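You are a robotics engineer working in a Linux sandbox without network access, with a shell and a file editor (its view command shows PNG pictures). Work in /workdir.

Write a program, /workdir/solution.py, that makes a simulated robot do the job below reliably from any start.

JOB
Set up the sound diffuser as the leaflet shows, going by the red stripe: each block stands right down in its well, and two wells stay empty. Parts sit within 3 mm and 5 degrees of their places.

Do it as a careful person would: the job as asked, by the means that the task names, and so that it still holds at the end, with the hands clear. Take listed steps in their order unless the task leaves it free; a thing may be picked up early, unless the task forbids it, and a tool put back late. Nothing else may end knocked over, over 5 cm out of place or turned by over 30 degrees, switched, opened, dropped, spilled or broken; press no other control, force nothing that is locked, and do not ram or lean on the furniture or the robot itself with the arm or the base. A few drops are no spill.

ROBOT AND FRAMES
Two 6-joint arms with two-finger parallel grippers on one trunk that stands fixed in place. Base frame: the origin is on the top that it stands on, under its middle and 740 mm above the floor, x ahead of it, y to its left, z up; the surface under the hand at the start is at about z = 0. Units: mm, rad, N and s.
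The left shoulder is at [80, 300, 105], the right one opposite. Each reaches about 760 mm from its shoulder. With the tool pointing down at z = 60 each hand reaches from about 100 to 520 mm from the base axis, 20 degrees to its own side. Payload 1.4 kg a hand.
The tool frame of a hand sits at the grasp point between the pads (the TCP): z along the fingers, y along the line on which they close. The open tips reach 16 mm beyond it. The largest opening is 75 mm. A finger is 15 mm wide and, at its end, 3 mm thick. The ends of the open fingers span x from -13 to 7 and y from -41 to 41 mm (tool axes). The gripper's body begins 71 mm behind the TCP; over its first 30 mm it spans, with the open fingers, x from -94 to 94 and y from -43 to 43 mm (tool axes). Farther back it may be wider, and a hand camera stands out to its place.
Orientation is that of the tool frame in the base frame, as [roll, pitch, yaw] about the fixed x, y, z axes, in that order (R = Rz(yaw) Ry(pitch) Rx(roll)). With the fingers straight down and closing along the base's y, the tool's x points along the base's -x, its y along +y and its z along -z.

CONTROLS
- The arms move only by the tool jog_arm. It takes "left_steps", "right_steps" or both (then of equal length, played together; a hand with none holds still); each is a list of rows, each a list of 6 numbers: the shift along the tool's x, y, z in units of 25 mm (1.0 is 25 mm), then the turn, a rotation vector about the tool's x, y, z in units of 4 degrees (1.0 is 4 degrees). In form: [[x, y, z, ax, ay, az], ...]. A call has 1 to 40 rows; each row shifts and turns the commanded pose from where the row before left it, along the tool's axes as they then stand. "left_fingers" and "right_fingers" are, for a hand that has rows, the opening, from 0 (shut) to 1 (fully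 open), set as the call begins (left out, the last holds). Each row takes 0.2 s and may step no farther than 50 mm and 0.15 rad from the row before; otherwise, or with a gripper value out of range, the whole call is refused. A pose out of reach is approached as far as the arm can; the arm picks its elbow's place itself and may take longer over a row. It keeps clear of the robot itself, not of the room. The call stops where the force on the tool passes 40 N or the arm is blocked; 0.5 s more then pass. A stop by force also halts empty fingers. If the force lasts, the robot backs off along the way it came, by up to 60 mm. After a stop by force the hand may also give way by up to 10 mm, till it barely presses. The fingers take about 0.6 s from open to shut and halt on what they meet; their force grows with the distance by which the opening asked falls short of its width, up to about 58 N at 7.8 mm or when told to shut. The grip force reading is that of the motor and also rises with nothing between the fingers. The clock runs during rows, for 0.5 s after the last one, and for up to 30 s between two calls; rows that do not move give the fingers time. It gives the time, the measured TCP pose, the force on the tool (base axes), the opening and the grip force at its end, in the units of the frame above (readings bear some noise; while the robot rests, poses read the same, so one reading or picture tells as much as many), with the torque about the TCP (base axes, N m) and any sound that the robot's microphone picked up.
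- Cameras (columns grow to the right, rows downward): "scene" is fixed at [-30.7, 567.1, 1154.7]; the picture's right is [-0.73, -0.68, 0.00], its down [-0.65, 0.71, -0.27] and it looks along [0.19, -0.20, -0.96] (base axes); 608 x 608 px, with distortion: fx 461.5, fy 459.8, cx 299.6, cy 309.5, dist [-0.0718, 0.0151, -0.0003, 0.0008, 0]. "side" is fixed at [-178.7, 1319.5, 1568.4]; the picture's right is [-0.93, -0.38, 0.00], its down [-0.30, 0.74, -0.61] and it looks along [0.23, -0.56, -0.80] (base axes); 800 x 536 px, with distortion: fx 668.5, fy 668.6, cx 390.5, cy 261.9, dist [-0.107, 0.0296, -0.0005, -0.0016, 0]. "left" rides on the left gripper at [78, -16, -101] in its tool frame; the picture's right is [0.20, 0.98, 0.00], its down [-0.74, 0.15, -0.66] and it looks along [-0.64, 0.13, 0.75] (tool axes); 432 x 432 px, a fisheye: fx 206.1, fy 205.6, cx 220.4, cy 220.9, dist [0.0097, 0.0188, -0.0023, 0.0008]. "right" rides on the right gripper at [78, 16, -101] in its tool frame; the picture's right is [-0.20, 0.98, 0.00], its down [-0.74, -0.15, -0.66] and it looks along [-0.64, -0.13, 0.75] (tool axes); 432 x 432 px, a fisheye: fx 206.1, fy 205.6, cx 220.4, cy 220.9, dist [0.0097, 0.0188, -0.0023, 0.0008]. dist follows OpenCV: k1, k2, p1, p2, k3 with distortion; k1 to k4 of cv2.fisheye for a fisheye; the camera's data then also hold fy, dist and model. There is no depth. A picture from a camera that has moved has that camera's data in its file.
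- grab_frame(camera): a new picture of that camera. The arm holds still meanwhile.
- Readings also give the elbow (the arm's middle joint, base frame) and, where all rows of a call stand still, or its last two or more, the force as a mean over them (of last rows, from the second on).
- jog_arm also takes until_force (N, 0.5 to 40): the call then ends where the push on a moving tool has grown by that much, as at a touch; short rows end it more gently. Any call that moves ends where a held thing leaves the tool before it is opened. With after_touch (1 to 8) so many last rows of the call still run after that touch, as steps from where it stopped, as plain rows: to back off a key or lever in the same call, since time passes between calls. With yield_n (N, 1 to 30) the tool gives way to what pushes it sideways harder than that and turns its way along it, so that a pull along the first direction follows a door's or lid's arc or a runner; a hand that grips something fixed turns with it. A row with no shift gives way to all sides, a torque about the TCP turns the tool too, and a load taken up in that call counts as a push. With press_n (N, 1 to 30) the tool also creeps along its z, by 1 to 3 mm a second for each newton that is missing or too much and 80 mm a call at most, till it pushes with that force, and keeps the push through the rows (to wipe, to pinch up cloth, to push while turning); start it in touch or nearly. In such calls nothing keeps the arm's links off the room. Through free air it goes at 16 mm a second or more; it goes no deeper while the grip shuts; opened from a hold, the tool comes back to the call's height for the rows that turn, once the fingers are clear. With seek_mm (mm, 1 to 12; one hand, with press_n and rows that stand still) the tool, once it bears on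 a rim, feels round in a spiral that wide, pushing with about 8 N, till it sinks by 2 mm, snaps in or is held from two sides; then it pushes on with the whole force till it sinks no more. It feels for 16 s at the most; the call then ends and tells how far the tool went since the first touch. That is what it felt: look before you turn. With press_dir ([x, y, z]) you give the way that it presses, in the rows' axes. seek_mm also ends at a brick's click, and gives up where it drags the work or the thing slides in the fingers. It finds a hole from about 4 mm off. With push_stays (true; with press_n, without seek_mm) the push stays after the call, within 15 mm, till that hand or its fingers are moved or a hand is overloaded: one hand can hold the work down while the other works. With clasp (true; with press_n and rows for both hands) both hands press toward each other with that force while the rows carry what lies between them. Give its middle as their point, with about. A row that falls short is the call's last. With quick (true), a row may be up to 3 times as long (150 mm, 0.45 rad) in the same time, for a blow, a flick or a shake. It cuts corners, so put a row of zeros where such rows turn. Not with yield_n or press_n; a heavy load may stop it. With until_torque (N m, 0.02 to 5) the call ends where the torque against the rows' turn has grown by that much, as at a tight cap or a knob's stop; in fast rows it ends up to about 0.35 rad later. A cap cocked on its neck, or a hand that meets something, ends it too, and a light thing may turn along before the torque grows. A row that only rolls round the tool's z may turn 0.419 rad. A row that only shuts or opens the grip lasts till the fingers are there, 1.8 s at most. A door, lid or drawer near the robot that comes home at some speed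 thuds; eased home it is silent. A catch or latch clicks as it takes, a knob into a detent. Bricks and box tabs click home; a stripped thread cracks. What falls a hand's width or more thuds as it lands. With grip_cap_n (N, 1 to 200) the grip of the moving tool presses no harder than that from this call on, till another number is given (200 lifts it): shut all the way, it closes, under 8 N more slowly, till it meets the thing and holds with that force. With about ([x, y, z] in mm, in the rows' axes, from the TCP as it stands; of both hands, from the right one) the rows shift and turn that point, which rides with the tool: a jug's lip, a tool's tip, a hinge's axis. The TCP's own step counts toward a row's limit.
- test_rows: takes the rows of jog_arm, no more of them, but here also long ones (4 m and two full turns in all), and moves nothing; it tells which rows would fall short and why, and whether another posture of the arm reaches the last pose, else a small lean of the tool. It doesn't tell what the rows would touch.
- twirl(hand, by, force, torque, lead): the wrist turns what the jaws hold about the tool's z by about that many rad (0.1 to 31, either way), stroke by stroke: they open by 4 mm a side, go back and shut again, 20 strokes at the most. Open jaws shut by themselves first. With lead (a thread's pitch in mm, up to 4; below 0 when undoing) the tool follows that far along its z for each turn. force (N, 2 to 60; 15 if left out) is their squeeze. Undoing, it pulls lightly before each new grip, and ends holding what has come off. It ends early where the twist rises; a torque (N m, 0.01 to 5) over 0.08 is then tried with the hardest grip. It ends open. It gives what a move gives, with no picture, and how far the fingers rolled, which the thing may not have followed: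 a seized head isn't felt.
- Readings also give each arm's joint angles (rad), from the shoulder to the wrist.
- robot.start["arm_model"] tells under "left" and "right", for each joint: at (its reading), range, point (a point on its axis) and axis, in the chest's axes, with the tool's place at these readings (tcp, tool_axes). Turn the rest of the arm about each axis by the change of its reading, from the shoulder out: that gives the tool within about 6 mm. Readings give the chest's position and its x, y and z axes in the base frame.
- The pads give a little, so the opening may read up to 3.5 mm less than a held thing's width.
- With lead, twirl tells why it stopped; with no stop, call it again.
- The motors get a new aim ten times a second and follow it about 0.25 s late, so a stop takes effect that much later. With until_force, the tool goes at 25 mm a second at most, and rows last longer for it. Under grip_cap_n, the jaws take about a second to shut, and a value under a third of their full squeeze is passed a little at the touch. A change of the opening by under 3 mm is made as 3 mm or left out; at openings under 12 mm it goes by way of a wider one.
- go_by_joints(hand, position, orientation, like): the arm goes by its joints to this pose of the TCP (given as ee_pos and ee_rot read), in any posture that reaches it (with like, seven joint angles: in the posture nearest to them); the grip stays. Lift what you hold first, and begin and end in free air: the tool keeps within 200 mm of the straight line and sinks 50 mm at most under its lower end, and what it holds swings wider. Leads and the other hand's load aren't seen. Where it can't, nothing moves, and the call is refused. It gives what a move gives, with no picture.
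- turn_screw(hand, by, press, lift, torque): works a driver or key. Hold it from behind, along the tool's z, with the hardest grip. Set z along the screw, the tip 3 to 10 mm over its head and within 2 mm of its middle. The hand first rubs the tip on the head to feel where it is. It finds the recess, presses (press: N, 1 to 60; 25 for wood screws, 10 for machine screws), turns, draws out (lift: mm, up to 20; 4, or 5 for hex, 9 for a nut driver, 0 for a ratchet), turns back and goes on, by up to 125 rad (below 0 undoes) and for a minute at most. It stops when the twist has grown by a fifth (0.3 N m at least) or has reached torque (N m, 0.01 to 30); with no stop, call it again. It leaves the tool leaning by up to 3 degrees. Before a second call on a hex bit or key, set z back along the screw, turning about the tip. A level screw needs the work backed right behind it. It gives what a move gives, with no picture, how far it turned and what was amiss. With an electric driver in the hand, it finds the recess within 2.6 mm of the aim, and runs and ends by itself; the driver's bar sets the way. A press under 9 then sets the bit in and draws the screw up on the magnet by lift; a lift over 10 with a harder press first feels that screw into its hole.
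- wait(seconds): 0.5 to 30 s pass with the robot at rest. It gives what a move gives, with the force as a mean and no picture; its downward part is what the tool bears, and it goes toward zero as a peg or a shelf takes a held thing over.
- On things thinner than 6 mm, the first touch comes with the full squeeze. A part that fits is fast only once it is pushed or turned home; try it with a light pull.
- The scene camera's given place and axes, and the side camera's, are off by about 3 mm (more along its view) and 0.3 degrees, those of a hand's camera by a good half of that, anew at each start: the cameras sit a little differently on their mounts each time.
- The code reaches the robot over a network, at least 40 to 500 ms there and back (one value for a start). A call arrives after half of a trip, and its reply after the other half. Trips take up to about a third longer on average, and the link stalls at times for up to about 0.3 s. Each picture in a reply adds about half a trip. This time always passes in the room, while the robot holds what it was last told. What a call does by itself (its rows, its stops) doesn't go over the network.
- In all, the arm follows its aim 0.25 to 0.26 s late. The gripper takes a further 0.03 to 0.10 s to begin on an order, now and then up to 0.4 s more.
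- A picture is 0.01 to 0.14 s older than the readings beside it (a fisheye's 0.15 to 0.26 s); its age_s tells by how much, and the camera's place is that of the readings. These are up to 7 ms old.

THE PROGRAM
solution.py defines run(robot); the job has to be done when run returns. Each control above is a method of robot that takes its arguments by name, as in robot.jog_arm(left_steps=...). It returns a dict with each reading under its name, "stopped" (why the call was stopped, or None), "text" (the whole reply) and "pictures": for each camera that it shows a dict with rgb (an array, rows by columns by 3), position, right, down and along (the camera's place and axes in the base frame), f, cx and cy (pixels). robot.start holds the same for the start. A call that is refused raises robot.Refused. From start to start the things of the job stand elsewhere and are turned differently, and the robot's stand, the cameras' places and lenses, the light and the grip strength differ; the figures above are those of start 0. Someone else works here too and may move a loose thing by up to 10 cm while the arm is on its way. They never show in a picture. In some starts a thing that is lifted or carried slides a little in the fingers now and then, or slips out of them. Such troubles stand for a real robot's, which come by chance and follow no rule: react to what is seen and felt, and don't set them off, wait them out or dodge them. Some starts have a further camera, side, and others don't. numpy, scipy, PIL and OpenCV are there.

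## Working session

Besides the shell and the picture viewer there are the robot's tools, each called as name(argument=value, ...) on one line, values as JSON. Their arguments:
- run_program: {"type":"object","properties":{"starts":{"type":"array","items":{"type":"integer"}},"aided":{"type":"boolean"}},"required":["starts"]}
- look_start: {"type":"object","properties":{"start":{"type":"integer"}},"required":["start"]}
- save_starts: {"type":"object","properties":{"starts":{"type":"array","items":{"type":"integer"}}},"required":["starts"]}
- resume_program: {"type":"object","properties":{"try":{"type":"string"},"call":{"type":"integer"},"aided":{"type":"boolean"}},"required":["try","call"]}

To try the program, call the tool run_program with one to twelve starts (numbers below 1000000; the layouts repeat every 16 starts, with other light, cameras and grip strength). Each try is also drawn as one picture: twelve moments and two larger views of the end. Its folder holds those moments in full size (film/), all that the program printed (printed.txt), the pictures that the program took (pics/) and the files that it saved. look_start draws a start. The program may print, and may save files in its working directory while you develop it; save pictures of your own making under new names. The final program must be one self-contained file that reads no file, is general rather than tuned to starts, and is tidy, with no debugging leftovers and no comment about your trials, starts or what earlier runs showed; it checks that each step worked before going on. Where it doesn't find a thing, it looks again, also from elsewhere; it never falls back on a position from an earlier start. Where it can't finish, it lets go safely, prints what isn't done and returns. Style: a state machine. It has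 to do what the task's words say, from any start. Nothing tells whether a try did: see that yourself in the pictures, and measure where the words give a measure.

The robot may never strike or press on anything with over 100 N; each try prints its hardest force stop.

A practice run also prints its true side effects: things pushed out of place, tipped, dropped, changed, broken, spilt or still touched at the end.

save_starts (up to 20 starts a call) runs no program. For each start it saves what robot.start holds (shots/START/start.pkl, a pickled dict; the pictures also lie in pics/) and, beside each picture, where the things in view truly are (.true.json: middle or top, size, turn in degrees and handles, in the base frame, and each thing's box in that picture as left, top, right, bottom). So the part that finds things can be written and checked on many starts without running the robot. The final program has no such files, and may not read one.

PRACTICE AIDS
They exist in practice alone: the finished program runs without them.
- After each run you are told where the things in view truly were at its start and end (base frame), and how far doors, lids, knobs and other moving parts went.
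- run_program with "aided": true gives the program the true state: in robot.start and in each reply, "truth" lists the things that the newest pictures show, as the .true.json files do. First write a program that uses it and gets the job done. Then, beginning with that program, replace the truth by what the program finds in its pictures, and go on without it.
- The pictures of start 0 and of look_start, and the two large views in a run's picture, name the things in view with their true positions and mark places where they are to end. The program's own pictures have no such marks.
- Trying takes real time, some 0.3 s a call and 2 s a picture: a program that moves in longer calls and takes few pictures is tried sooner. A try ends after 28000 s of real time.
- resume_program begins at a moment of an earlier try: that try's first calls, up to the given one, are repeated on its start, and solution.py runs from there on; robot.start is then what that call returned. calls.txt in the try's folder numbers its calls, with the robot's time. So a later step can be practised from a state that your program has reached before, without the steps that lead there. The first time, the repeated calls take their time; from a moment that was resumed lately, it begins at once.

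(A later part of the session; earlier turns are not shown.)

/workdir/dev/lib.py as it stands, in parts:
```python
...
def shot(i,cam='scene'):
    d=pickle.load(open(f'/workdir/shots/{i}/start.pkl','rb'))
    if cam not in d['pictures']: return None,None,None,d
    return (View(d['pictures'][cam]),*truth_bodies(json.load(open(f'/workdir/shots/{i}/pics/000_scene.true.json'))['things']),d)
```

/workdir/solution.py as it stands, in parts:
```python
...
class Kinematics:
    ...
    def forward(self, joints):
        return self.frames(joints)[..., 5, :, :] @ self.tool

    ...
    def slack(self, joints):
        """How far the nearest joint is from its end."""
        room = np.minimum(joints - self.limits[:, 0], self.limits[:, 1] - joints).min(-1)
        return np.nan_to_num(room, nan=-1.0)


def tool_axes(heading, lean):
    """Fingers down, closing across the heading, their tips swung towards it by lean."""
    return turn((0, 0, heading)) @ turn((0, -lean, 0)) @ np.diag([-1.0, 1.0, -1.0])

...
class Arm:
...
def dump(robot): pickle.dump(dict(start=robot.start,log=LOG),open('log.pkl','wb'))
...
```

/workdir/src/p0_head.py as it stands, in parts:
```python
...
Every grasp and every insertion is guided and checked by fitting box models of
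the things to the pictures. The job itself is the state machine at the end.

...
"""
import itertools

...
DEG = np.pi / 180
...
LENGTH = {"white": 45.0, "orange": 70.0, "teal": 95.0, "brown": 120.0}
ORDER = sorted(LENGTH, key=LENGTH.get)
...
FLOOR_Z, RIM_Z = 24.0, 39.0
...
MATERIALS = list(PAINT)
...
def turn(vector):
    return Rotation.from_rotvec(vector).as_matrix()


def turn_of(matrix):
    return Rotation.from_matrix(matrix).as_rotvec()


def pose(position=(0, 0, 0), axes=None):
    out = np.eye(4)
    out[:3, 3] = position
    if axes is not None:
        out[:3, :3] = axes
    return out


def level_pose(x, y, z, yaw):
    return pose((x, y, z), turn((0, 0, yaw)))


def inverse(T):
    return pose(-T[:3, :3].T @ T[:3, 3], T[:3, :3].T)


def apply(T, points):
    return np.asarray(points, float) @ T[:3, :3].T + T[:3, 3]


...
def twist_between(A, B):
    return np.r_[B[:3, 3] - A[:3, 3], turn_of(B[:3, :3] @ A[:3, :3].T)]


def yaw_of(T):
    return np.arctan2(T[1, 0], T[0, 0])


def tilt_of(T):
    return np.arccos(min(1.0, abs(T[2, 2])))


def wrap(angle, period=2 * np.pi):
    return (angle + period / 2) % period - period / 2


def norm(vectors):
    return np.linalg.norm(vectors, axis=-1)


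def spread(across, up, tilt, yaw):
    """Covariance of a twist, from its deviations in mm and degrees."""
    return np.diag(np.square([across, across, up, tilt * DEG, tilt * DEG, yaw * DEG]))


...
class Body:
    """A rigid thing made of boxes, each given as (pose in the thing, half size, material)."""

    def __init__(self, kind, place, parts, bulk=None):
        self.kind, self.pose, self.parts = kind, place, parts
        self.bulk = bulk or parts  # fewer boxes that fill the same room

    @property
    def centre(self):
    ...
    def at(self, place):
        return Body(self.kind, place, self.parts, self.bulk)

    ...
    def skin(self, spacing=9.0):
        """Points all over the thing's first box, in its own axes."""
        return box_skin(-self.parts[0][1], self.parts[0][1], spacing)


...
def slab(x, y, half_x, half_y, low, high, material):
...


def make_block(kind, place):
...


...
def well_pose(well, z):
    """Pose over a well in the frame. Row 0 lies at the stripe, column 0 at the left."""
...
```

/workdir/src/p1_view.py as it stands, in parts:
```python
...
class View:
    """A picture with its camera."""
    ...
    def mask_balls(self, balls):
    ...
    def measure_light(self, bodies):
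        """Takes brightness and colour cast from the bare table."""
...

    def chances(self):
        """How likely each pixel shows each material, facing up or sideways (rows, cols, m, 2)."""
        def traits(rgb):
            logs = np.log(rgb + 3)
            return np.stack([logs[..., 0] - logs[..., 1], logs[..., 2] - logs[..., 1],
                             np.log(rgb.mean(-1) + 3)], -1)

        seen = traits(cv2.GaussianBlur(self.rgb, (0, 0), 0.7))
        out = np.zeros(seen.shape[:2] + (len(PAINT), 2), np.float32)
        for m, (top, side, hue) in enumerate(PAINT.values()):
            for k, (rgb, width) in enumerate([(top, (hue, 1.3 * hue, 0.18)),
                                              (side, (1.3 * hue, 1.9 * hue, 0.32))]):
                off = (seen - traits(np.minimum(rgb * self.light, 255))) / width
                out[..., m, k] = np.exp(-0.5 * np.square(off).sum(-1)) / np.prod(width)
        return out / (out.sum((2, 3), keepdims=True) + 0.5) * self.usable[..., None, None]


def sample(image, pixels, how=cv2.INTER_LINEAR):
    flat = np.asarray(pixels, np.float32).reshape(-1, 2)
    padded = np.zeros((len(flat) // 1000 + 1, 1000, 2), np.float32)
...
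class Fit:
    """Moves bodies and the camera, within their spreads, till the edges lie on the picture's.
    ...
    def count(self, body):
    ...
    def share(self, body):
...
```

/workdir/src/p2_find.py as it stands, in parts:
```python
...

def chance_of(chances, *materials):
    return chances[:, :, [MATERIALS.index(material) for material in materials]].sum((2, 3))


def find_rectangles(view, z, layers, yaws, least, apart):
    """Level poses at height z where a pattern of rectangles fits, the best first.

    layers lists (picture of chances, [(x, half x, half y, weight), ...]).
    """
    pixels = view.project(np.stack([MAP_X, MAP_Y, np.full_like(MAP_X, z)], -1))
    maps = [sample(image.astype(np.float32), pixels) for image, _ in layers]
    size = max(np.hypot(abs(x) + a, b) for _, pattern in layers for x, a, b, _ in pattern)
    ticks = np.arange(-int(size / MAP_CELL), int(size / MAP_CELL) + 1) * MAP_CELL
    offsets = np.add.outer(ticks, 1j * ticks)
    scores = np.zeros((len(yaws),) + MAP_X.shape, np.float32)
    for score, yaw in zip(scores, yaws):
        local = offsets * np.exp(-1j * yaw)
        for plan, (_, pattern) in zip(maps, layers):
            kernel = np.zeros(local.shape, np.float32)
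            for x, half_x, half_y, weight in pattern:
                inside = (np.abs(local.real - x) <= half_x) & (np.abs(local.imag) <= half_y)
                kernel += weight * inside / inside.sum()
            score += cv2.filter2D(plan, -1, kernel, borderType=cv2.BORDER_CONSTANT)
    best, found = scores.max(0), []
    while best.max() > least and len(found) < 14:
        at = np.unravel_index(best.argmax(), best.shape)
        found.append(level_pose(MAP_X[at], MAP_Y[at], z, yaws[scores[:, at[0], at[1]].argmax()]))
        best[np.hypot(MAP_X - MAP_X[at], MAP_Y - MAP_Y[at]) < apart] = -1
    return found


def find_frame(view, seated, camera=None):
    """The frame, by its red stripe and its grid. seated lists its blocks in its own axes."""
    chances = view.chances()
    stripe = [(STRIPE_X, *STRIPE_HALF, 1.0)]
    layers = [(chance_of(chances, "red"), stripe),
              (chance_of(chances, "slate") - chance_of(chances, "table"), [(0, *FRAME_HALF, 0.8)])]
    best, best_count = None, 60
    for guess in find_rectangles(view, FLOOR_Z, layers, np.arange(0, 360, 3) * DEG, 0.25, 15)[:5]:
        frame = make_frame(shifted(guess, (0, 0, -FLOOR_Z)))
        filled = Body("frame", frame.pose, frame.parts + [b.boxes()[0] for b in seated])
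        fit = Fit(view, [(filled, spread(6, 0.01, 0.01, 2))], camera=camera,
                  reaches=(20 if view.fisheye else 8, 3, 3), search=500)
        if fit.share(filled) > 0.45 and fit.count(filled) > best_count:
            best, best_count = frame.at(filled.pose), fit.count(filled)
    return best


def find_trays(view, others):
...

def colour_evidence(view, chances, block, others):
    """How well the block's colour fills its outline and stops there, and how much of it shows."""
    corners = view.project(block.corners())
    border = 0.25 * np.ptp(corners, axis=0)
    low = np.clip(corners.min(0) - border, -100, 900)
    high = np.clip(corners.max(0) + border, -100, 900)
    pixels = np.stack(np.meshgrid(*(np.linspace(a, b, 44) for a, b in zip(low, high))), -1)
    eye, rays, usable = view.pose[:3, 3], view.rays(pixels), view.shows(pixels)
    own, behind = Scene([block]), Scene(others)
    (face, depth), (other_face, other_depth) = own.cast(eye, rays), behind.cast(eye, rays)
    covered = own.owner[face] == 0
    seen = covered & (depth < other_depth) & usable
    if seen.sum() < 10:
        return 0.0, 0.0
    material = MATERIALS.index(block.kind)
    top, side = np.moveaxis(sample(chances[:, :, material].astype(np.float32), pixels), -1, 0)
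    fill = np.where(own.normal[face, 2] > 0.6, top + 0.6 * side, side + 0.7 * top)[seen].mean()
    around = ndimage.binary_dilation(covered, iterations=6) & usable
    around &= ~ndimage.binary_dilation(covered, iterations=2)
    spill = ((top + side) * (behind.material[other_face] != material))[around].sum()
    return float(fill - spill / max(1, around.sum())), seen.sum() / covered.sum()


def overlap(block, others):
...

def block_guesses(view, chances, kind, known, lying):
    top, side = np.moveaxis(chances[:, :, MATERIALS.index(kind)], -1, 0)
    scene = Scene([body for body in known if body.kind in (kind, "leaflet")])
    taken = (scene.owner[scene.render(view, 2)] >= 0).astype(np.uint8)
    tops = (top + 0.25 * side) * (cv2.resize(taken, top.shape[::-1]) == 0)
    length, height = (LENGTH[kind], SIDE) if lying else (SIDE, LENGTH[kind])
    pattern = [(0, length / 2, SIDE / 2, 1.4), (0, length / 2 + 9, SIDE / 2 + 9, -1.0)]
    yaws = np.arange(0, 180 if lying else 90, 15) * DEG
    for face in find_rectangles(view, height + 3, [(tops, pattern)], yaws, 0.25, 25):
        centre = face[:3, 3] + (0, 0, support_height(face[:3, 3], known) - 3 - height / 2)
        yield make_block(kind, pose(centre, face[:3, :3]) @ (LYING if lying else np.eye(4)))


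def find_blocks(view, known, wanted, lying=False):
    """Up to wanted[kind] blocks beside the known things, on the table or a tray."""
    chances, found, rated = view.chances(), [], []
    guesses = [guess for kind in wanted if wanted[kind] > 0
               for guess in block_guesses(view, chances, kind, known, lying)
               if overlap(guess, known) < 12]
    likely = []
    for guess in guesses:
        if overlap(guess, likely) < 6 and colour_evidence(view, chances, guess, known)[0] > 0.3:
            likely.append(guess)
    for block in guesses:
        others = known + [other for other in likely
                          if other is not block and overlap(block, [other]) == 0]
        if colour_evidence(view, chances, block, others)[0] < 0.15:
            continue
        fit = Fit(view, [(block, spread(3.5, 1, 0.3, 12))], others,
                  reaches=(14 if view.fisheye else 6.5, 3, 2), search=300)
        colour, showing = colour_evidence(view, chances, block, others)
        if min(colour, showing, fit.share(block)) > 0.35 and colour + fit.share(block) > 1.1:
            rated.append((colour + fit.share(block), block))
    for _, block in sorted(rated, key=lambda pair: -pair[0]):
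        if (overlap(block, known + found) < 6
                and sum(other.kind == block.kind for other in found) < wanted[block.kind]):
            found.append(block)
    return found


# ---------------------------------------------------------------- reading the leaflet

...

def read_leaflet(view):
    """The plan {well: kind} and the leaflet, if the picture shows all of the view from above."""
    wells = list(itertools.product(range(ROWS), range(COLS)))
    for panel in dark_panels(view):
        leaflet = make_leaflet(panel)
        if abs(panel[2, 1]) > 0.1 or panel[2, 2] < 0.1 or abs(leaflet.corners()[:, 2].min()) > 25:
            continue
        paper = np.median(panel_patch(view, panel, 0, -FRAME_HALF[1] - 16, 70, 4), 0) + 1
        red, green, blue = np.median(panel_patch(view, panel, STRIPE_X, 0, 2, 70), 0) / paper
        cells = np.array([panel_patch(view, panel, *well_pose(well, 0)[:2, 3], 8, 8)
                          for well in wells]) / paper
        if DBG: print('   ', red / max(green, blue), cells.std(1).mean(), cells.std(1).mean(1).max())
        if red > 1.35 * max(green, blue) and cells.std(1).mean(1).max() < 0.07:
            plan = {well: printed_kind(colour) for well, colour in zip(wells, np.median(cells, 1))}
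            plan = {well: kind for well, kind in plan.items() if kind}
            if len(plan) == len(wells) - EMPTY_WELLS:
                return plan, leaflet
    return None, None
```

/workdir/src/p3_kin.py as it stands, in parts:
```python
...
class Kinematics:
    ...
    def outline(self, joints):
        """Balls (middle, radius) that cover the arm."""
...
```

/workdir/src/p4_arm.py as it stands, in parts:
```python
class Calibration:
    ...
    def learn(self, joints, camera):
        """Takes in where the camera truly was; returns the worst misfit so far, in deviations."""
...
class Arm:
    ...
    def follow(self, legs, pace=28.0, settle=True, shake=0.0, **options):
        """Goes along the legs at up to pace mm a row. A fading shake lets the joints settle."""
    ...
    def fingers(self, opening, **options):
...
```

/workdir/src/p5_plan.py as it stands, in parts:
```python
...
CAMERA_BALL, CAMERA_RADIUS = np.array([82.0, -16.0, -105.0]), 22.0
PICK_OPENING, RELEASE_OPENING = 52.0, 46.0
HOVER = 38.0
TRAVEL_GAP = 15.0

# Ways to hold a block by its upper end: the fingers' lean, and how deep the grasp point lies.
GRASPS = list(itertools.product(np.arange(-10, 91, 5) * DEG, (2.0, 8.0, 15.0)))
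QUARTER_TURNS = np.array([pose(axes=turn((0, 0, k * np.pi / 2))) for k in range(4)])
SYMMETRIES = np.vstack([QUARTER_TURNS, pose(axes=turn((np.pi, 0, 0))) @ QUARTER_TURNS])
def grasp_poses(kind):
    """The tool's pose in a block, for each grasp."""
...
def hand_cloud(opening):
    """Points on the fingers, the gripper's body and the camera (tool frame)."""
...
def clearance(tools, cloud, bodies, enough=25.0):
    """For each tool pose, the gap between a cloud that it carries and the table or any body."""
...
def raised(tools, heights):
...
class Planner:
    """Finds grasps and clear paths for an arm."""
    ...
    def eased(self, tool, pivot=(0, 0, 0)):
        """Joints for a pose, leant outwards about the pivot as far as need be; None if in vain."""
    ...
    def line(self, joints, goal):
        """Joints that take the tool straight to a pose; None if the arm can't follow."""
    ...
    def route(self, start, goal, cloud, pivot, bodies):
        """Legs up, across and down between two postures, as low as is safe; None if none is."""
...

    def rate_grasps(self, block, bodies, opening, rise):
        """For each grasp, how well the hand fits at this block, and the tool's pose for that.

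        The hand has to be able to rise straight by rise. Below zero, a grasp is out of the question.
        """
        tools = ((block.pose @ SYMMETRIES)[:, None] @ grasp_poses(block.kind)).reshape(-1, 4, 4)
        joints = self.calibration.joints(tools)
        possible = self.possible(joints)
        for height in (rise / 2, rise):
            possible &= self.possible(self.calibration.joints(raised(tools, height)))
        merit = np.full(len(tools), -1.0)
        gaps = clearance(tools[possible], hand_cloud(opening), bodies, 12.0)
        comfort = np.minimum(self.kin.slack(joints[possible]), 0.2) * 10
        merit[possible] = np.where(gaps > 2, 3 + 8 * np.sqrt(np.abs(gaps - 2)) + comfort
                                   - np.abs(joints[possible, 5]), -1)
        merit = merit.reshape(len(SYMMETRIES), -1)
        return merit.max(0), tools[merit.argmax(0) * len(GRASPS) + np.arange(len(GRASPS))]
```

```bash
cd /workdir && python3 - <<'E'
p='src/p2_find.py';s=open(p).read()
import re
s=re.sub(r" *if DBG:.*\n","",s)
a=s.index("def find_blocks");b=s.index("# ---------------------------------------------------------------- reading the leaflet")
s=s[:a]+'''def match_block(view, block, others, doubt):
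    """Fits a block to the view; returns how far that can be trusted, zero if it isn't there."""
    fit = Fit(view, [(block, doubt)], others, reaches=(16 if view.fisheye else 6.5, 3, 2),
              search=400)
    colour, showing = colour_evidence(view, block, others)
    trust = colour + fit.share(block)
    return trust if min(colour, showing + 0.1, fit.share(block)) > 0.35 and trust > 1.1 else 0.0


def find_blocks(view, known, kinds, lying=False):
    """Blocks of these kinds beside the known things, on the table or a tray."""
    guesses = [guess for kind in kinds for guess in block_guesses(view, kind, known, lying)
               if overlap(guess, known) < 12]
    likely, found = [], []
    for guess in guesses:
        if overlap(guess, likely) < 6 and colour_evidence(view, guess, known)[0] > 0.3:
            likely.append(guess)
    for block in guesses:
        others = known + [other for other in likely
                          if other is not block and overlap(block, [other]) == 0]
        if colour_evidence(view, block, others)[0] > 0.15:
            block.trust = match_block(view, block, others, spread(3.5, 1.5, 0.3, 12))
    for block in sorted(guesses, key=lambda guess: -guess.trust):
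        if block.trust and overlap(block, known + found) < 6:
            found.append(block)
    return found


'''+s[b:]
s=s.replace("def colour_evidence(view, chances, block, others)","def colour_evidence(view, block, others)")
s=s.replace("sample(chances[:, :, material].astype","sample(view.chances[:, :, material].astype")
s=s.replace("def block_guesses(view, chances, kind","def block_guesses(view, kind").replace("np.moveaxis(chances[:, :, MATERIALS","np.moveaxis(view.chances[:, :, MATERIALS")
s=s.replace("    chances = view.chances()\n","").replace("chance_of(chances, \"","view.chance_of(\"")
a=s.index("def chance_of");b=s.index("def find_rectangles")
s=s[:a]+s[b:]
open(p,'w').write(s)
p='src/p1_view.py';s=open(p).read()
s=s.replace("    def chances(self):","    @functools.cached_property\n    def chances(self):")
s=s.replace('''* self.usable[..., None, None]
''','''* self.usable[..., None, None]

    def chance_of(self, material):
        return self.chances[:, :, MATERIALS.index(material)].sum(2)
''')
open(p,'w').write(s)
p='src/p0_head.py';s=open(p).read()
s=s.replace("import itertools","import functools\nimport itertools")
s=s.replace("fill the same room\n","fill the same room\n        self.trust = 0.0\n")
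open(p,'w').write(s)
p='src/p5_plan.py';s=open(p).read()
a=s.index("    def rate_grasps")
s=s[:a]+'''    def rate(self, tools, bodies, opening, rise):
        """How well the hand fits at each pose and can rise straight from it; -inf if it can't."""
        flat = tools.reshape(-1, 4, 4)
        joints = self.calibration.joints(flat)
        possible = self.possible(joints)
        for height in (rise / 2, rise):
            possible &= self.possible(self.calibration.joints(raised(flat, height)))
        gaps = clearance(flat[possible], hand_cloud(opening), bodies, 12.0) - LEAST_GAP
        comfort = 10 * np.minimum(self.kin.slack(joints), 0.2) - np.abs(joints[:, 5])
        merit = np.full(len(flat), -np.inf)
        merit[possible] = np.where(gaps > 0, 8 * np.sqrt(np.abs(gaps)) + comfort[possible], -np.inf)
        return merit.reshape(tools.shape[:-2])

    def rate_grasps(self, block, bodies, opening, rise):
        """For each grasp, its merit from the best side of the block, and the tool's pose there."""
        tools = (block.pose @ SYMMETRIES)[:, None] @ grasp_poses(block.kind)
        merit = self.rate(tools, bodies, opening, rise)
        return merit.max(0) + GRASP_MERIT, tools[merit.argmax(0), np.arange(len(GRASPS))]
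'''
s=s.replace("PICK_OPENING, RELEASE_OPENING = 52.0, 46.0\nHOVER = 38.0\nTRAVEL_GAP = 15.0","PICK_OPENING, RELEASE_OPENING = 49.0, 45.0\nHOVER = 42.0\nTRAVEL_GAP, LEAST_GAP = 15.0, 2.0")
s=s.replace('''GRASPS = list(itertools.product(np.arange(-10, 91, 5) * DEG, (2.0, 8.0, 15.0)))
''','''GRASPS = np.array(list(itertools.product(np.arange(-10, 91, 5) * DEG, (2.0, 8.0, 15.0))))
GRASP_MERIT = 0.1 * GRASPS[:, 1] - 16 * np.square(GRASPS[:, 0] - 10 * DEG)
''')
open(p,'w').write(s)
E
cat > src/p6_world.py <<'E'


# ---------------------------------------------------------------- what stands where

class World:
    """The things on the table, as far as they have been seen."""

    def __init__(self):
        self.frame = self.leaflet = self.plan = None
        self.trays, self.loose, self.seated = [], [], []

    def block_in(self, well):
        kind = self.plan[well]
        return make_block(kind, self.frame.pose @ well_pose(well, FLOOR_Z + LENGTH[kind] / 2))

    def bodies(self, but=None):
        things = [self.frame, self.leaflet] + self.trays + self.loose
        return ([thing for thing in things if thing is not None and thing is not but]
                + [self.block_in(well) for well in self.seated if well != but])

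    def open_wells(self, kind):
        return [well for well in self.plan if self.plan[well] == kind and well not in self.seated]

    def missing(self):
        """The kinds of which fewer blocks are known than are still needed."""
        return [kind for kind in ORDER
                if sum(block.kind == kind for block in self.loose) < len(self.open_wells(kind))]

    def brim(self, well):
        """The height of the tallest thing round a well."""
        return max([RIM_Z] + [FLOOR_Z + LENGTH[self.plan[other]] for other in self.seated
                              if 0 < norm(np.subtract(other, well)) < 1.5])

    def confirm(self, view, blocks):
        """Refits those of these blocks that the view shows, and forgets those that are gone."""
        for block in blocks:
            others = self.bodies(but=block)
            if colour_evidence(view, block, others)[1] < 0.5:
                continue
            seen = block.at(block.pose)
            trust = match_block(view, seen, others, spread(3.5, 1.5, 0.4, 5))
            if not trust:
                self.loose.remove(block)
            elif view.fisheye:
                block.pose, block.trust = seen.pose, trust + 1

    def review(self, view):
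        """Brings trays and loose blocks up to date with a view."""
        def near(body):
            return not view.fisheye or norm(body.centre - view.pose[:3, 3]) < 380

        for tray in find_trays(view, self.loose + [self.frame]):
            self.trays = [old for old in self.trays if norm(old.centre - tray.centre) > 150] + [tray]
        self.confirm(view, list(filter(near, self.loose)))
        for block in filter(near, find_blocks(view, self.bodies(), ORDER)):
            block.trust += view.fisheye
            self.loose.append(block)
        self.loose.sort(key=lambda block: -block.trust)
        self.loose = [block for kind in ORDER for block in
                      [b for b in self.loose if b.kind == kind][:len(self.open_wells(kind))]]

    def match_frame(self, view, others=(), doubt=None, reach=14):
        """Moves the view's camera till the frame and its blocks fit; False if they don't."""
        blocks = [(self.block_in(well), spread(0.5, 0.3, 0.3, 1)) for well in self.seated]
        others = list(others) + self.trays + self.loose
        fit = Fit(view, [(self.frame, None)] + blocks, others, camera=doubt,
                  reaches=(reach, 5, 3), search=3000 if reach > 20 else 600)
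        return fit.share(self.frame) > 0.5 and fit.count(self.frame) > 60

    def track_frame(self, view, others=()):
        """The frame's pose, tilt and all, as this view has it; None if it isn't about its place."""
        camera = view.pose
        found = self.match_frame(view, others, spread(2.5, 1.5, 0.4, 0.7))
        seen, view.pose = camera @ inverse(view.pose) @ self.frame.pose, camera
        change = twist_between(self.frame.pose, seen)
        if not found or norm(change[:3]) > 12 or norm(change[3:]) > 3 * DEG:
            return None
        self.frame.pose = level_pose(*seen[:2, 3], 0, yaw_of(seen))
        return seen
E
cat > src/p7_job.py <<'E'


# ---------------------------------------------------------------- the job

class Stuck(Exception):
    """The job can't go on."""


# Where the hand looks at the frame from to calibrate: ahead, left, height, heading and lean.
CALIBRATION_POSES = [(0, 0, 170, 0, 5), (-40, 40, 205, 10, 25), (0, 0, 165, -80, -25),
                     (0, -170, 190, 50, 0), (110, 0, 170, 0, 0), (20, 0, 255, 10, 28),
                     (0, 30, 165, 95, -25), (-50, 200, 190, -45, 0)]


class Job:
    """The state machine. Each state does one step, checks it and returns the next state."""

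    def __init__(self, robot):
        self.robot = robot
        self.arm = Arm(robot, "left")
        self.calibration = self.arm.calibration
        self.planner = Planner(self.calibration)
        self.world = World()
        self.readings = []
        self.block = self.well = self.grasp = self.held = self.goal = None

    def run(self):
        state = self.find_frame
        while state:
            state = state()

    def travel(self, joints, **options):
        cloud, pivot, bodies = hand_cloud(self.arm.opening), np.zeros(3), self.world.bodies()
        if self.held:
            cloud = np.vstack([cloud, apply(self.held.pose, self.held.skin())])
            pivot = apply(self.held.pose, (0, 0, -LENGTH[self.held.kind] / 2))
        if self.world.plan is None or (self.world.missing() and not self.held):
            bodies.append(Body("unknown", pose(), [slab(0, 0, 2000, 2000, 0, 125, "table")]))
        legs = None if joints is None else self.planner.route(self.arm.joints, joints, cloud, pivot, bodies)
        return legs is not None and self.arm.follow(legs, **options)

    def slide(self, *goals, **options):
        legs, joints = [], self.arm.joints
        for goal in goals:
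            legs.append(self.planner.line(joints, goal))
            if legs[-1] is None:
                return False
            joints = legs[-1][-1]
        return self.arm.follow(legs, **options)

    def lookout(self, bearing, radius=260, z=200, lean=15 * DEG):
        place = self.arm.kin.base + turn((0, 0, bearing)) @ (radius, 0, z)
        return self.planner.eased(pose(place, tool_axes(bearing, lean)))

    def look(self):
        view = self.arm.look()
        view.measure_light(self.world.bodies())
        return view

    def overview(self):
        whole = None
        for bearing in (70 * DEG, -45 * DEG):
            self.travel(self.lookout(bearing, 200))
            view = View(self.robot.grab_frame(camera="scene")["pictures"]["scene"])
            view.mask_balls(self.arm.kin.outline(self.arm.joints))
            whole = whole or view
            fresh = view.usable > whole.usable
            whole.rgb[fresh], whole.usable[fresh] = view.rgb[fresh], 1
        whole.measure_light(self.world.bodies())
        return whole

    def find_frame(self):
        self.arm.follow([[self.arm.joints, self.lookout(0, 200)]], settle=False)
        self.scene = self.overview()
        self.world.frame = find_frame(self.scene, [])
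        return self.calibrate

    def calibrate(self):
        centre = self.world.frame.centre
        facing = level_pose(*centre, self.planner.bearing(centre))
        for *place, heading, lean in CALIBRATION_POSES:
            if not self.travel(self.planner.eased(facing @ pose(place, tool_axes(heading * DEG, lean * DEG)))):
                continue
            view = self.look()
            if self.world.match_frame(view, (), self.calibration.doubt(self.arm.joints), 24 if self.calibration.sightings else 45):
                self.calibration.learn(self.arm.joints, view.pose)
                self.readings.append(read_leaflet(view))
        return self.read

    def read(self):
        self.world.plan, self.world.leaflet = [r for r in self.readings if r[0]][0]
        return self.survey

    def survey(self):
        self.world.review(self.scene)
        for bearing, radius in ((52, 300), (66, 420), (-58, 340), (-70, 460)):
            if self.travel(self.lookout(bearing * DEG, radius)):
                self.world.review(self.look())
        return self.choose

    def choose(self):
        world = self.world
        kind = next((kind for kind in ORDER if world.open_wells(kind)), None)
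        if kind is None:
            return self.finish
        blocks, wells = [b for b in world.loose if b.kind == kind], world.open_wells(kind)
        picks = [self.planner.rate_grasps(b, world.bodies(but=b), PICK_OPENING, HOVER) for b in blocks]
        places = [self.planner.rate_grasps(world.block_in(w), world.bodies(), RELEASE_OPENING, world.brim(w) + 10 - FLOOR_Z) for w in wells]
        merit = np.array([[pick + place for place, _ in places] for pick, _ in picks])
        pairs = zip(*linear_sum_assignment(np.maximum(merit.max(2), -1000), maximize=True))
        b, w = max(pairs, key=lambda pair: merit[pair].max())
        g = merit[b, w].argmax()
        self.block, self.well = blocks[b], wells[w]
        self.grasp = inverse(self.block.pose) @ picks[b][1][g]
        return self.approach

    def approach(self):
        self.travel(self.calibration.joints(raised(self.block.pose @ self.grasp, HOVER)), left_fingers=PICK_OPENING / 75)
        view = self.look()
        self.world.confirm(view, [b for b in self.world.loose if norm(b.centre - self.block.centre) < 120])
        if self.block not in self.world.loose:
            raise Stuck("gone")
        return self.take

    def take(self):
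        goal = self.block.pose @ self.grasp
        self.slide(raised(goal, HOVER - 4), goal, pace=12)
        view = self.look()
        Fit(view, [(self.block, spread(2, 1.5, 0.4, 2))], self.world.bodies(but=self.block), reaches=(10, 3, 2), search=300)
        self.arm.fingers(0)
        self.world.loose.remove(self.block)
        sides = inverse(self.arm.tool) @ self.block.pose @ SYMMETRIES
        self.held = self.block.at(max(sides, key=lambda T: T[1, 1] - T[2, 2]))
        return self.carry

    def carry(self):
        world, well = self.world, self.well
        rise = world.brim(well) + 10 - FLOOR_Z
        tools = world.block_in(well).pose @ QUARTER_TURNS @ inverse(self.held.pose)
        k = self.planner.rate(tools, world.bodies(), RELEASE_OPENING, 0).argmax()
        self.goal = well_pose(well, FLOOR_Z + LENGTH[self.held.kind] / 2) @ QUARTER_TURNS[k]
        self.travel(self.planner.eased(raised(tools[k], rise), apply(self.held.pose, (0, 0, -LENGTH[self.held.kind] / 2))))
        return self.align

    def see_load(self):
        view = self.look()
        tool = self.arm.tool
        load = self.held.at(tool @ self.held.pose)
        axes = np.kron(np.eye(2), tool[:3, :3])
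        doubt = axes @ np.diag(np.square([3, 2, 2, 1 * DEG, 3 * DEG, 1.5 * DEG])) @ axes.T
        Fit(view, [(load, doubt)], self.world.bodies(), reaches=(14, 3, 2), search=600)
        self.held.pose = inverse(tool) @ load.pose
        frame = self.world.track_frame(view, [load])
        if frame is None:
            raise Stuck("frame")
        self.target = frame @ self.goal @ inverse(self.held.pose)
        foot = pose((0, 0, -LENGTH[load.kind] / 2))
        return twist_between(frame @ self.goal @ foot, load.pose @ foot)

    def align(self):
        off = self.see_load()
        low = RIM_Z + 4 - FLOOR_Z
        self.slide(raised(self.target, off[2] - 2), raised(self.target, low), pace=14)
        for _ in range(3):
            off = self.see_load()
            if norm(off[:2]) < 1.0:
                break
            self.slide(raised(self.target, low))
        return self.insert

    def insert(self):
        self.slide(raised(self.target, 8), raised(self.target, -1), pace=5, shake=1.0)
        self.see_load()
        return self.release

    def release(self):
        self.arm.fingers(RELEASE_OPENING)
        self.held = None
        self.world.seated.append(self.well)
        self.slide(raised(self.arm.tool, HOVER), pace=20)
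        self.world.track_frame(self.look())
        return self.choose

    def finish(self):
        self.travel(self.lookout(0))


def run(robot):
    Job(robot).run()
E
cat > dev/hooks.py <<'E'

# ======== development hooks
import pickle, time, traceback
np.set_printoptions(suppress=True, precision=1, linewidth=190)
U6=np.r_[1,1,1,DEG,DEG,DEG]
class Rec:
    def __init__(s,r): s.r=r;s.start=r.start;s.Refused=r.Refused;s.log=[];s.t=0
    def __getattr__(s,n):
        def f(**k):
            d=getattr(s.r,n)(**k);s.t=d.get('time_s',s.t)
            e={a:b for a,b in d.items() if a!='pictures'}
            e['pictures']={c:{**p,'rgb':cv2.imencode('.png',p['rgb'])[1]} for c,p in d.get('pictures',{}).items()}
            s.log.append((n,k,e))
            odd={a:b for a,b in d.items() if b and not a.startswith(('left_','right_','chest')) and a not in('text','time_s','pictures','truth')}
            if odd: print('   !!',len(s.log),n,str(odd)[:300])
            return d
        return f
def hook(cls,name,after):
    get,put=(globals().__getitem__,globals().__setitem__) if cls is None else (lambda n:getattr(cls,n),lambda n,v:setattr(cls,n,v))
    f=get(name)
    def g(*a,**k):
        r=f(*a,**k);after(r,*a,**k);return r
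    g.__name__=name;put(name,g)
LAST={}
def pstr(plan): return plan and ' '.join(''.join(plan.get((r,c),'.')[0] for c in range(5)) for r in range(4))
def bstr(b): return f"{b.kind[0]}({b.centre[0]:.0f},{b.centre[1]:.0f},{b.centre[2]:.0f}|{wrap(yaw_of(b.pose),np.pi/2)/DEG:.0f},{tilt_of(b.pose)/DEG:.0f}|{b.trust:.1f})"
hook(Fit,'__init__',lambda r,s,*a,**k:LAST.update(prev=LAST.get('fit'),fit=s))
def fstr(f): return f"{f.count(f.bodies[0])}/{f.share(f.bodies[0]):.2f}"
hook(Calibration,'learn',lambda r,s,q,c:print('   cal',len(REC.log),fstr(LAST['fit']),round(r,1),s.errors/np.r_[[DEG]*6,[1]*6,[DEG]*3]))
hook(None,'read_leaflet',lambda r,v:r[0] and print('   leaflet',pstr(r[0]),r[1].centre))
hook(World,'review',lambda r,s,v,*a,**k:print('   review',len(REC.log),len(s.loose),[t.centre[:2] for t in s.trays],' '.join(map(bstr,s.loose))))
def _fol(r,s,legs,**k):
    print('   move',len(REC.log),'t',REC.t,s.tool[:3,3],'err',twist_between(s.kin.forward(legs[-1][-1]),s.kin.forward(s.joints))/U6,'F',s.reply.get('left_mean force',s.reply['left_ft_force']),'w',s.opening,'' if r else 'FAILED')
hook(Arm,'follow',_fol)
hook(Arm,'fingers',lambda r,s,o,**k:print('   fingers',o,s.opening,s.reply['left_finger_force'],s.reply.get('left_mean force')))
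hook(Planner,'route',lambda r,s,a,b,*x:r is None and print('   NO ROUTE',a,b))
hook(Planner,'line',lambda r,s,a,b:r is None and print('   NO LINE',a,b[:3,3]))
#JOBHOOKS
def run(robot):
    global REC
    REC=Rec(robot);t=time.time()
    try: Job(REC).run()
    except Exception: traceback.print_exc(file=__import__('sys').stdout)
    finally:
        print('END t',REC.t,'calls',len(REC.log),'real',round(time.time()-t),'cpu',round(time.process_time()))
        if not globals().get('REPLAY'): pickle.dump(dict(start=robot.start,log=REC.log),open('log.pkl','wb'))
E
cat > dev/jobhooks.py <<'E'
hook(Job,'see_load',lambda r,s:print('   load',len(REC.log),'off',r/U6,'held',s.held.centre,turn_of(s.held.pose[:3,:3]@np.diag([-1,1,-1]))/DEG,fstr(LAST['prev']),'frame',fstr(LAST['fit']),s.world.frame.centre[:2],round(yaw_of(s.world.frame.pose)/DEG,1)))
for _n in 'find_frame calibrate read survey choose approach take carry align insert release finish'.split():
    hook(Job,_n,lambda r,s,_n=_n:print(_n,'->',r and r.__name__,s.block and bstr(s.block),s.well,fstr(LAST['fit'])))
E
cat > dev/build.sh <<'E'
#!/bin/bash
# build.sh [clean]
cd /workdir
cat src/p*.py > solution.py
if [ "$1" != clean ]; then sed '/#JOBHOOKS/r dev/jobhooks.py' dev/hooks.py >> solution.py; fi
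python3 -m py_compile solution.py && wc -l solution.py
E
chmod +x dev/build.sh; dev/build.sh
cat > dev/t5.py <<'E'
exec(open('/workdir/dev/lib.py').read())
_,fr,bl,st=shot(0)
class R: start=st
J=Job(R);J.world.frame=fr
facing = level_pose(*fr.centre, J.planner.bearing(fr.centre))
for *place, heading, lean in CALIBRATION_POSES:
    T=facing @ pose(place, tool_axes(heading * DEG, lean * DEG));q=J.planner.eased(T)
    print(q, q is not None and (norm(twist_between(T,J.calibration.tool(q))[3:])/DEG,apply(J.calibration.tool(q),hand_cloud(75))[:,2].min(),J.calibration.camera(q)[:3,3]))
for b,r in ((0,200),(52, 300), (66, 420), (-58, 340), (-70, 460)): print(J.lookout(b*DEG,r))
E
python3 dev/t5.py
```

```text
1482 solution.py
[ 0.2  -0.16  1.78  1.43  1.57 -0.  ] (np.float64(0.005106460129277121), np.float64(153.45111485134146), array([172.33, 261.14, 263.67]))
[-0.06 -0.55  1.91  1.35  1.54 -0.07] (np.float64(0.0050770539527655026), np.float64(187.5408450716417), array([115.26, 293.58, 263.54]))
[ 0.7  -0.14  1.93  1.48  1.99 -0.83] (np.float64(10.49923754090217), np.float64(141.700593314408), array([222.7 , 292.53, 283.36]))
[ 0.72 -0.08  1.64  1.47  1.55  1.39] (np.float64(5.99903166205068), np.float64(169.85281321725708), array([169.37,  40.46, 291.93]))
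[ 0.2   0.28  1.32  1.47  1.57 -0.  ] (np.float64(4.4990173920336884), np.float64(153.50045664111138), array([281.  , 239.41, 264.42]))
[ 0.23 -0.32  1.58  1.4   1.67  0.19] (np.float64(0.005190200537385889), np.float64(237.58281806593862), array([163.33, 242.66, 307.54]))
[-0.46 -0.14  1.94  1.48  1.14  0.94] (np.float64(7.4992472796110246), np.float64(143.6593623404709), array([262.49, 260.84, 290.04]))
[-0.53 -0.15  1.71  1.48  1.59 -1.51] (np.float64(5.999033892950639), np.float64(169.8352552521957), array([185.84, 514.74, 289.66]))
[-0.   -0.3   1.76  1.42  1.57 -0.  ]
[-0.91  0.07  1.43  1.37  1.57 -0.  ]
[-1.15  0.57  0.76  1.49  1.57 -0.  ]
[ 1.01  0.24  1.24  1.4   1.57 -0.  ]
[ 1.22  0.67  0.63  1.43  1.57 -0.  ]
```

run_program(starts=[0], aided=true)

```text
start 0: the program ran to its end; ended at 250 s after 76 calls; force stops 0; side effects: none; picture: runs/008_start0/film.png
truly, at the start (base frame, mm): diffuser frame middle [260.0, 260.0, 20.0], turned -90.0 degrees; short block middle [181.0, 499.0, 28.0], turned -95.0 degrees; short block middle [181.0, 88.0, 28.0], turned -88.0 degrees; short block middle [181.0, 566.0, 28.0], turned -92.0 degrees; short block middle [181.0, -180.0, 28.0], turned -85.0 degrees; short block middle [181.0, -113.0, 28.0], turned -89.0 degrees; medium block middle [181.0, 432.0, 40.0], turned -93.0 degrees; medium block middle [181.0, 633.0, 40.0], turned -86.0 degrees; medium block middle [181.0, 700.0, 40.0], turned -90.0 degrees; medium block middle [181.0, 21.0, 40.0], turned -94.0 degrees; long block middle [181.0, -46.0, 53.0], turned -87.0 degrees; long block middle [251.0, 466.0, 53.0], turned -91.0 degrees; long block middle [251.0, -146.0, 53.0], turned -95.0 degrees; long block middle [251.0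, -79.0, 53.0], turned -88.0 degrees; extra long block middle [251.0, 600.0, 65.0], turned -92.0 degrees; extra long block middle [251.0, 667.0, 65.0], turned -85.0 degrees
truly, at the end (base frame, mm): diffuser frame middle [260.0, 260.0, 20.0], turned -90.0 degrees; short block middle [181.0, 499.0, 28.0], turned -95.0 degrees; short block middle [281.0, 178.0, 48.0], turned 0.0 degrees; short block middle [181.0, 566.0, 28.0], turned -92.0 degrees; short block middle [181.0, -180.0, 28.0], turned -85.0 degrees; short block middle [322.0, 301.0, 48.0], turned 0.0 degrees; medium block middle [181.0, 432.0, 40.0], turned -93.0 degrees; medium block middle [181.0, 633.0, 40.0], turned -86.0 degrees; medium block middle [181.0, 700.0, 40.0], turned -90.0 degrees; medium block middle [181.0, 21.0, 40.0], turned -94.0 degrees; long block middle [181.0, -46.0, 53.0], turned -87.0 degrees; long block middle [251.0, 466.0, 53.0], turned -91.0 degrees; long block middle [251.0, -147.0, 53.0], turned -95.0 degrees; long block middle [251.0, -80.0, 53.0], turned -88.0 degrees; extra long block middle [251.0, 600.0, 65.0], turned -92.0 degrees; extra long block middle [251.0, 667.0, 65.0], turned -85.0 degrees
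0.1  0. ] F [-1.7, 0.9, -0.7] w 34.8 
   load 63 off [-3.6  0.5 19.5  0.3  1.  -0.1] held [13.7 -1.8 25.1] [ 2.5  6.5 -0.2] 39/0.85 frame 573/0.84 [255.  251.3] -0.1
   !! 64 jog_arm {"left joints allow a turn about the tool's z of": [2.618, -1.745]}
   move 64 t 217.6 [287.1 170.4  93. ] err [ 0.7  0.1 -0.3 -0.   0.2 -0. ] F [1.3, 0.2, -0.5] w 34.8 
   load 65 off [ 1.6  0.3 16.5 -0.3 -2.7  0.3] held [14.1 -1.9 27.3] [ 2.8  3.7 -0.3] 40/0.89 frame 564/0.87 [254.8 250.7] -0.2
   !! 66 jog_arm {"left joints allow a turn about the tool's z of": [2.618, -1.745]}
   move 66 t 221.1 [286.5 170.2  96. ] err [-1.   0.6  1.2 -0.1 -0.1  0. ] F [-0.5, -0.5, -0.8] w 34.8 
   load 67 off [-1.1  0.  20.6 -0.   1.  -0.2] held [13.4 -1.7 27.1] [ 2.5  4.9 -0.2] 38/0.86 frame 579/0.84 [255.1 251.5] -0.1
   !! 68 jog_arm {"left joints allow a turn about the tool's z of": [2.618, -1.745]}
   move 68 t 224.3 [288.1 169.3  94.1] err [ 1.3 -0.8 -0.4  0.1 -0.2 -0.2] F [-1.7, 1.2, -1.2] w 34.8 
align -> insert w(175,78,30|3,0|2.1) (2, 4) 579/0.84
   !! 69 jog_arm {"left joints allow a turn about the tool's z of": [2.618, -1.745]}
   move 69 t 229.3 [286.6 170.3  79. ] err [-0.1  0.1  4.6 -0.1 -0.4  0.1] F [-0.9, 0.3, 2.3] w 34.8 
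   load 70 off [ 1.   0.1 -0.1 -0.9 -0.3 -1.3] held [12.8 -1.1 30.2] [3.6 4.8 1.1] 29/0.88 frame 549/0.88 [255.1 251.4] -0.0
insert -> release w(175,78,30|3,0|2.1) (2, 4) 549/0.88
   !! 71 jog_arm {"left joints allow a turn about the tool's z of": [2.618, -1.745]}
   fingers 45.0 44.9 0.0 [-0.33, 0.09, 1.37]
   !! 72 jog_arm {"left joints allow a turn about the tool's z of": [2.618, -1.745]}
   move 72 t 235.1 [286.4 170.8 116.8] err [-0.1  0.5 -4.3 -0.1  0.5  0.1] F [-1.1, 1.1, -1.0] w 44.9 
release -> choose w(175,78,30|3,0|2.1) (2, 4) 634/0.89
choose -> approach w(174,494,29|-6,0|2.5) (2, 0) 634/0.89
   !! 74 jog_arm {"left joints allow a turn about the tool's z of": [4.014, -0.349]}
   !! 75 jog_arm {"left joints allow a turn about the tool's z of": [4.014, -0.175]}
   move 75 t 249.6 [174.7 494.3  91.6] err [ 0.7  0.   0.2 -0.3 -0.2  0. ] F [0.6, -0.1, 0.2] w 48.8 
Traceback (most recent call last):
  File "solution.py", line 1478, in run
    try: Job(REC).run()
         ~~~~~~~~~~~~^^
  File "solution.py", line 1274, in run
    state = state()
  File "solution.py", line 1455, in g
    r=f(*a,**k);after(r,*a,**k);return r
  File "solution.py", line 1366, in approach
    raise Stuck("gone")
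<run_path>.Stuck: gone
END t 249.6 calls 76 real 287 cpu 21
```

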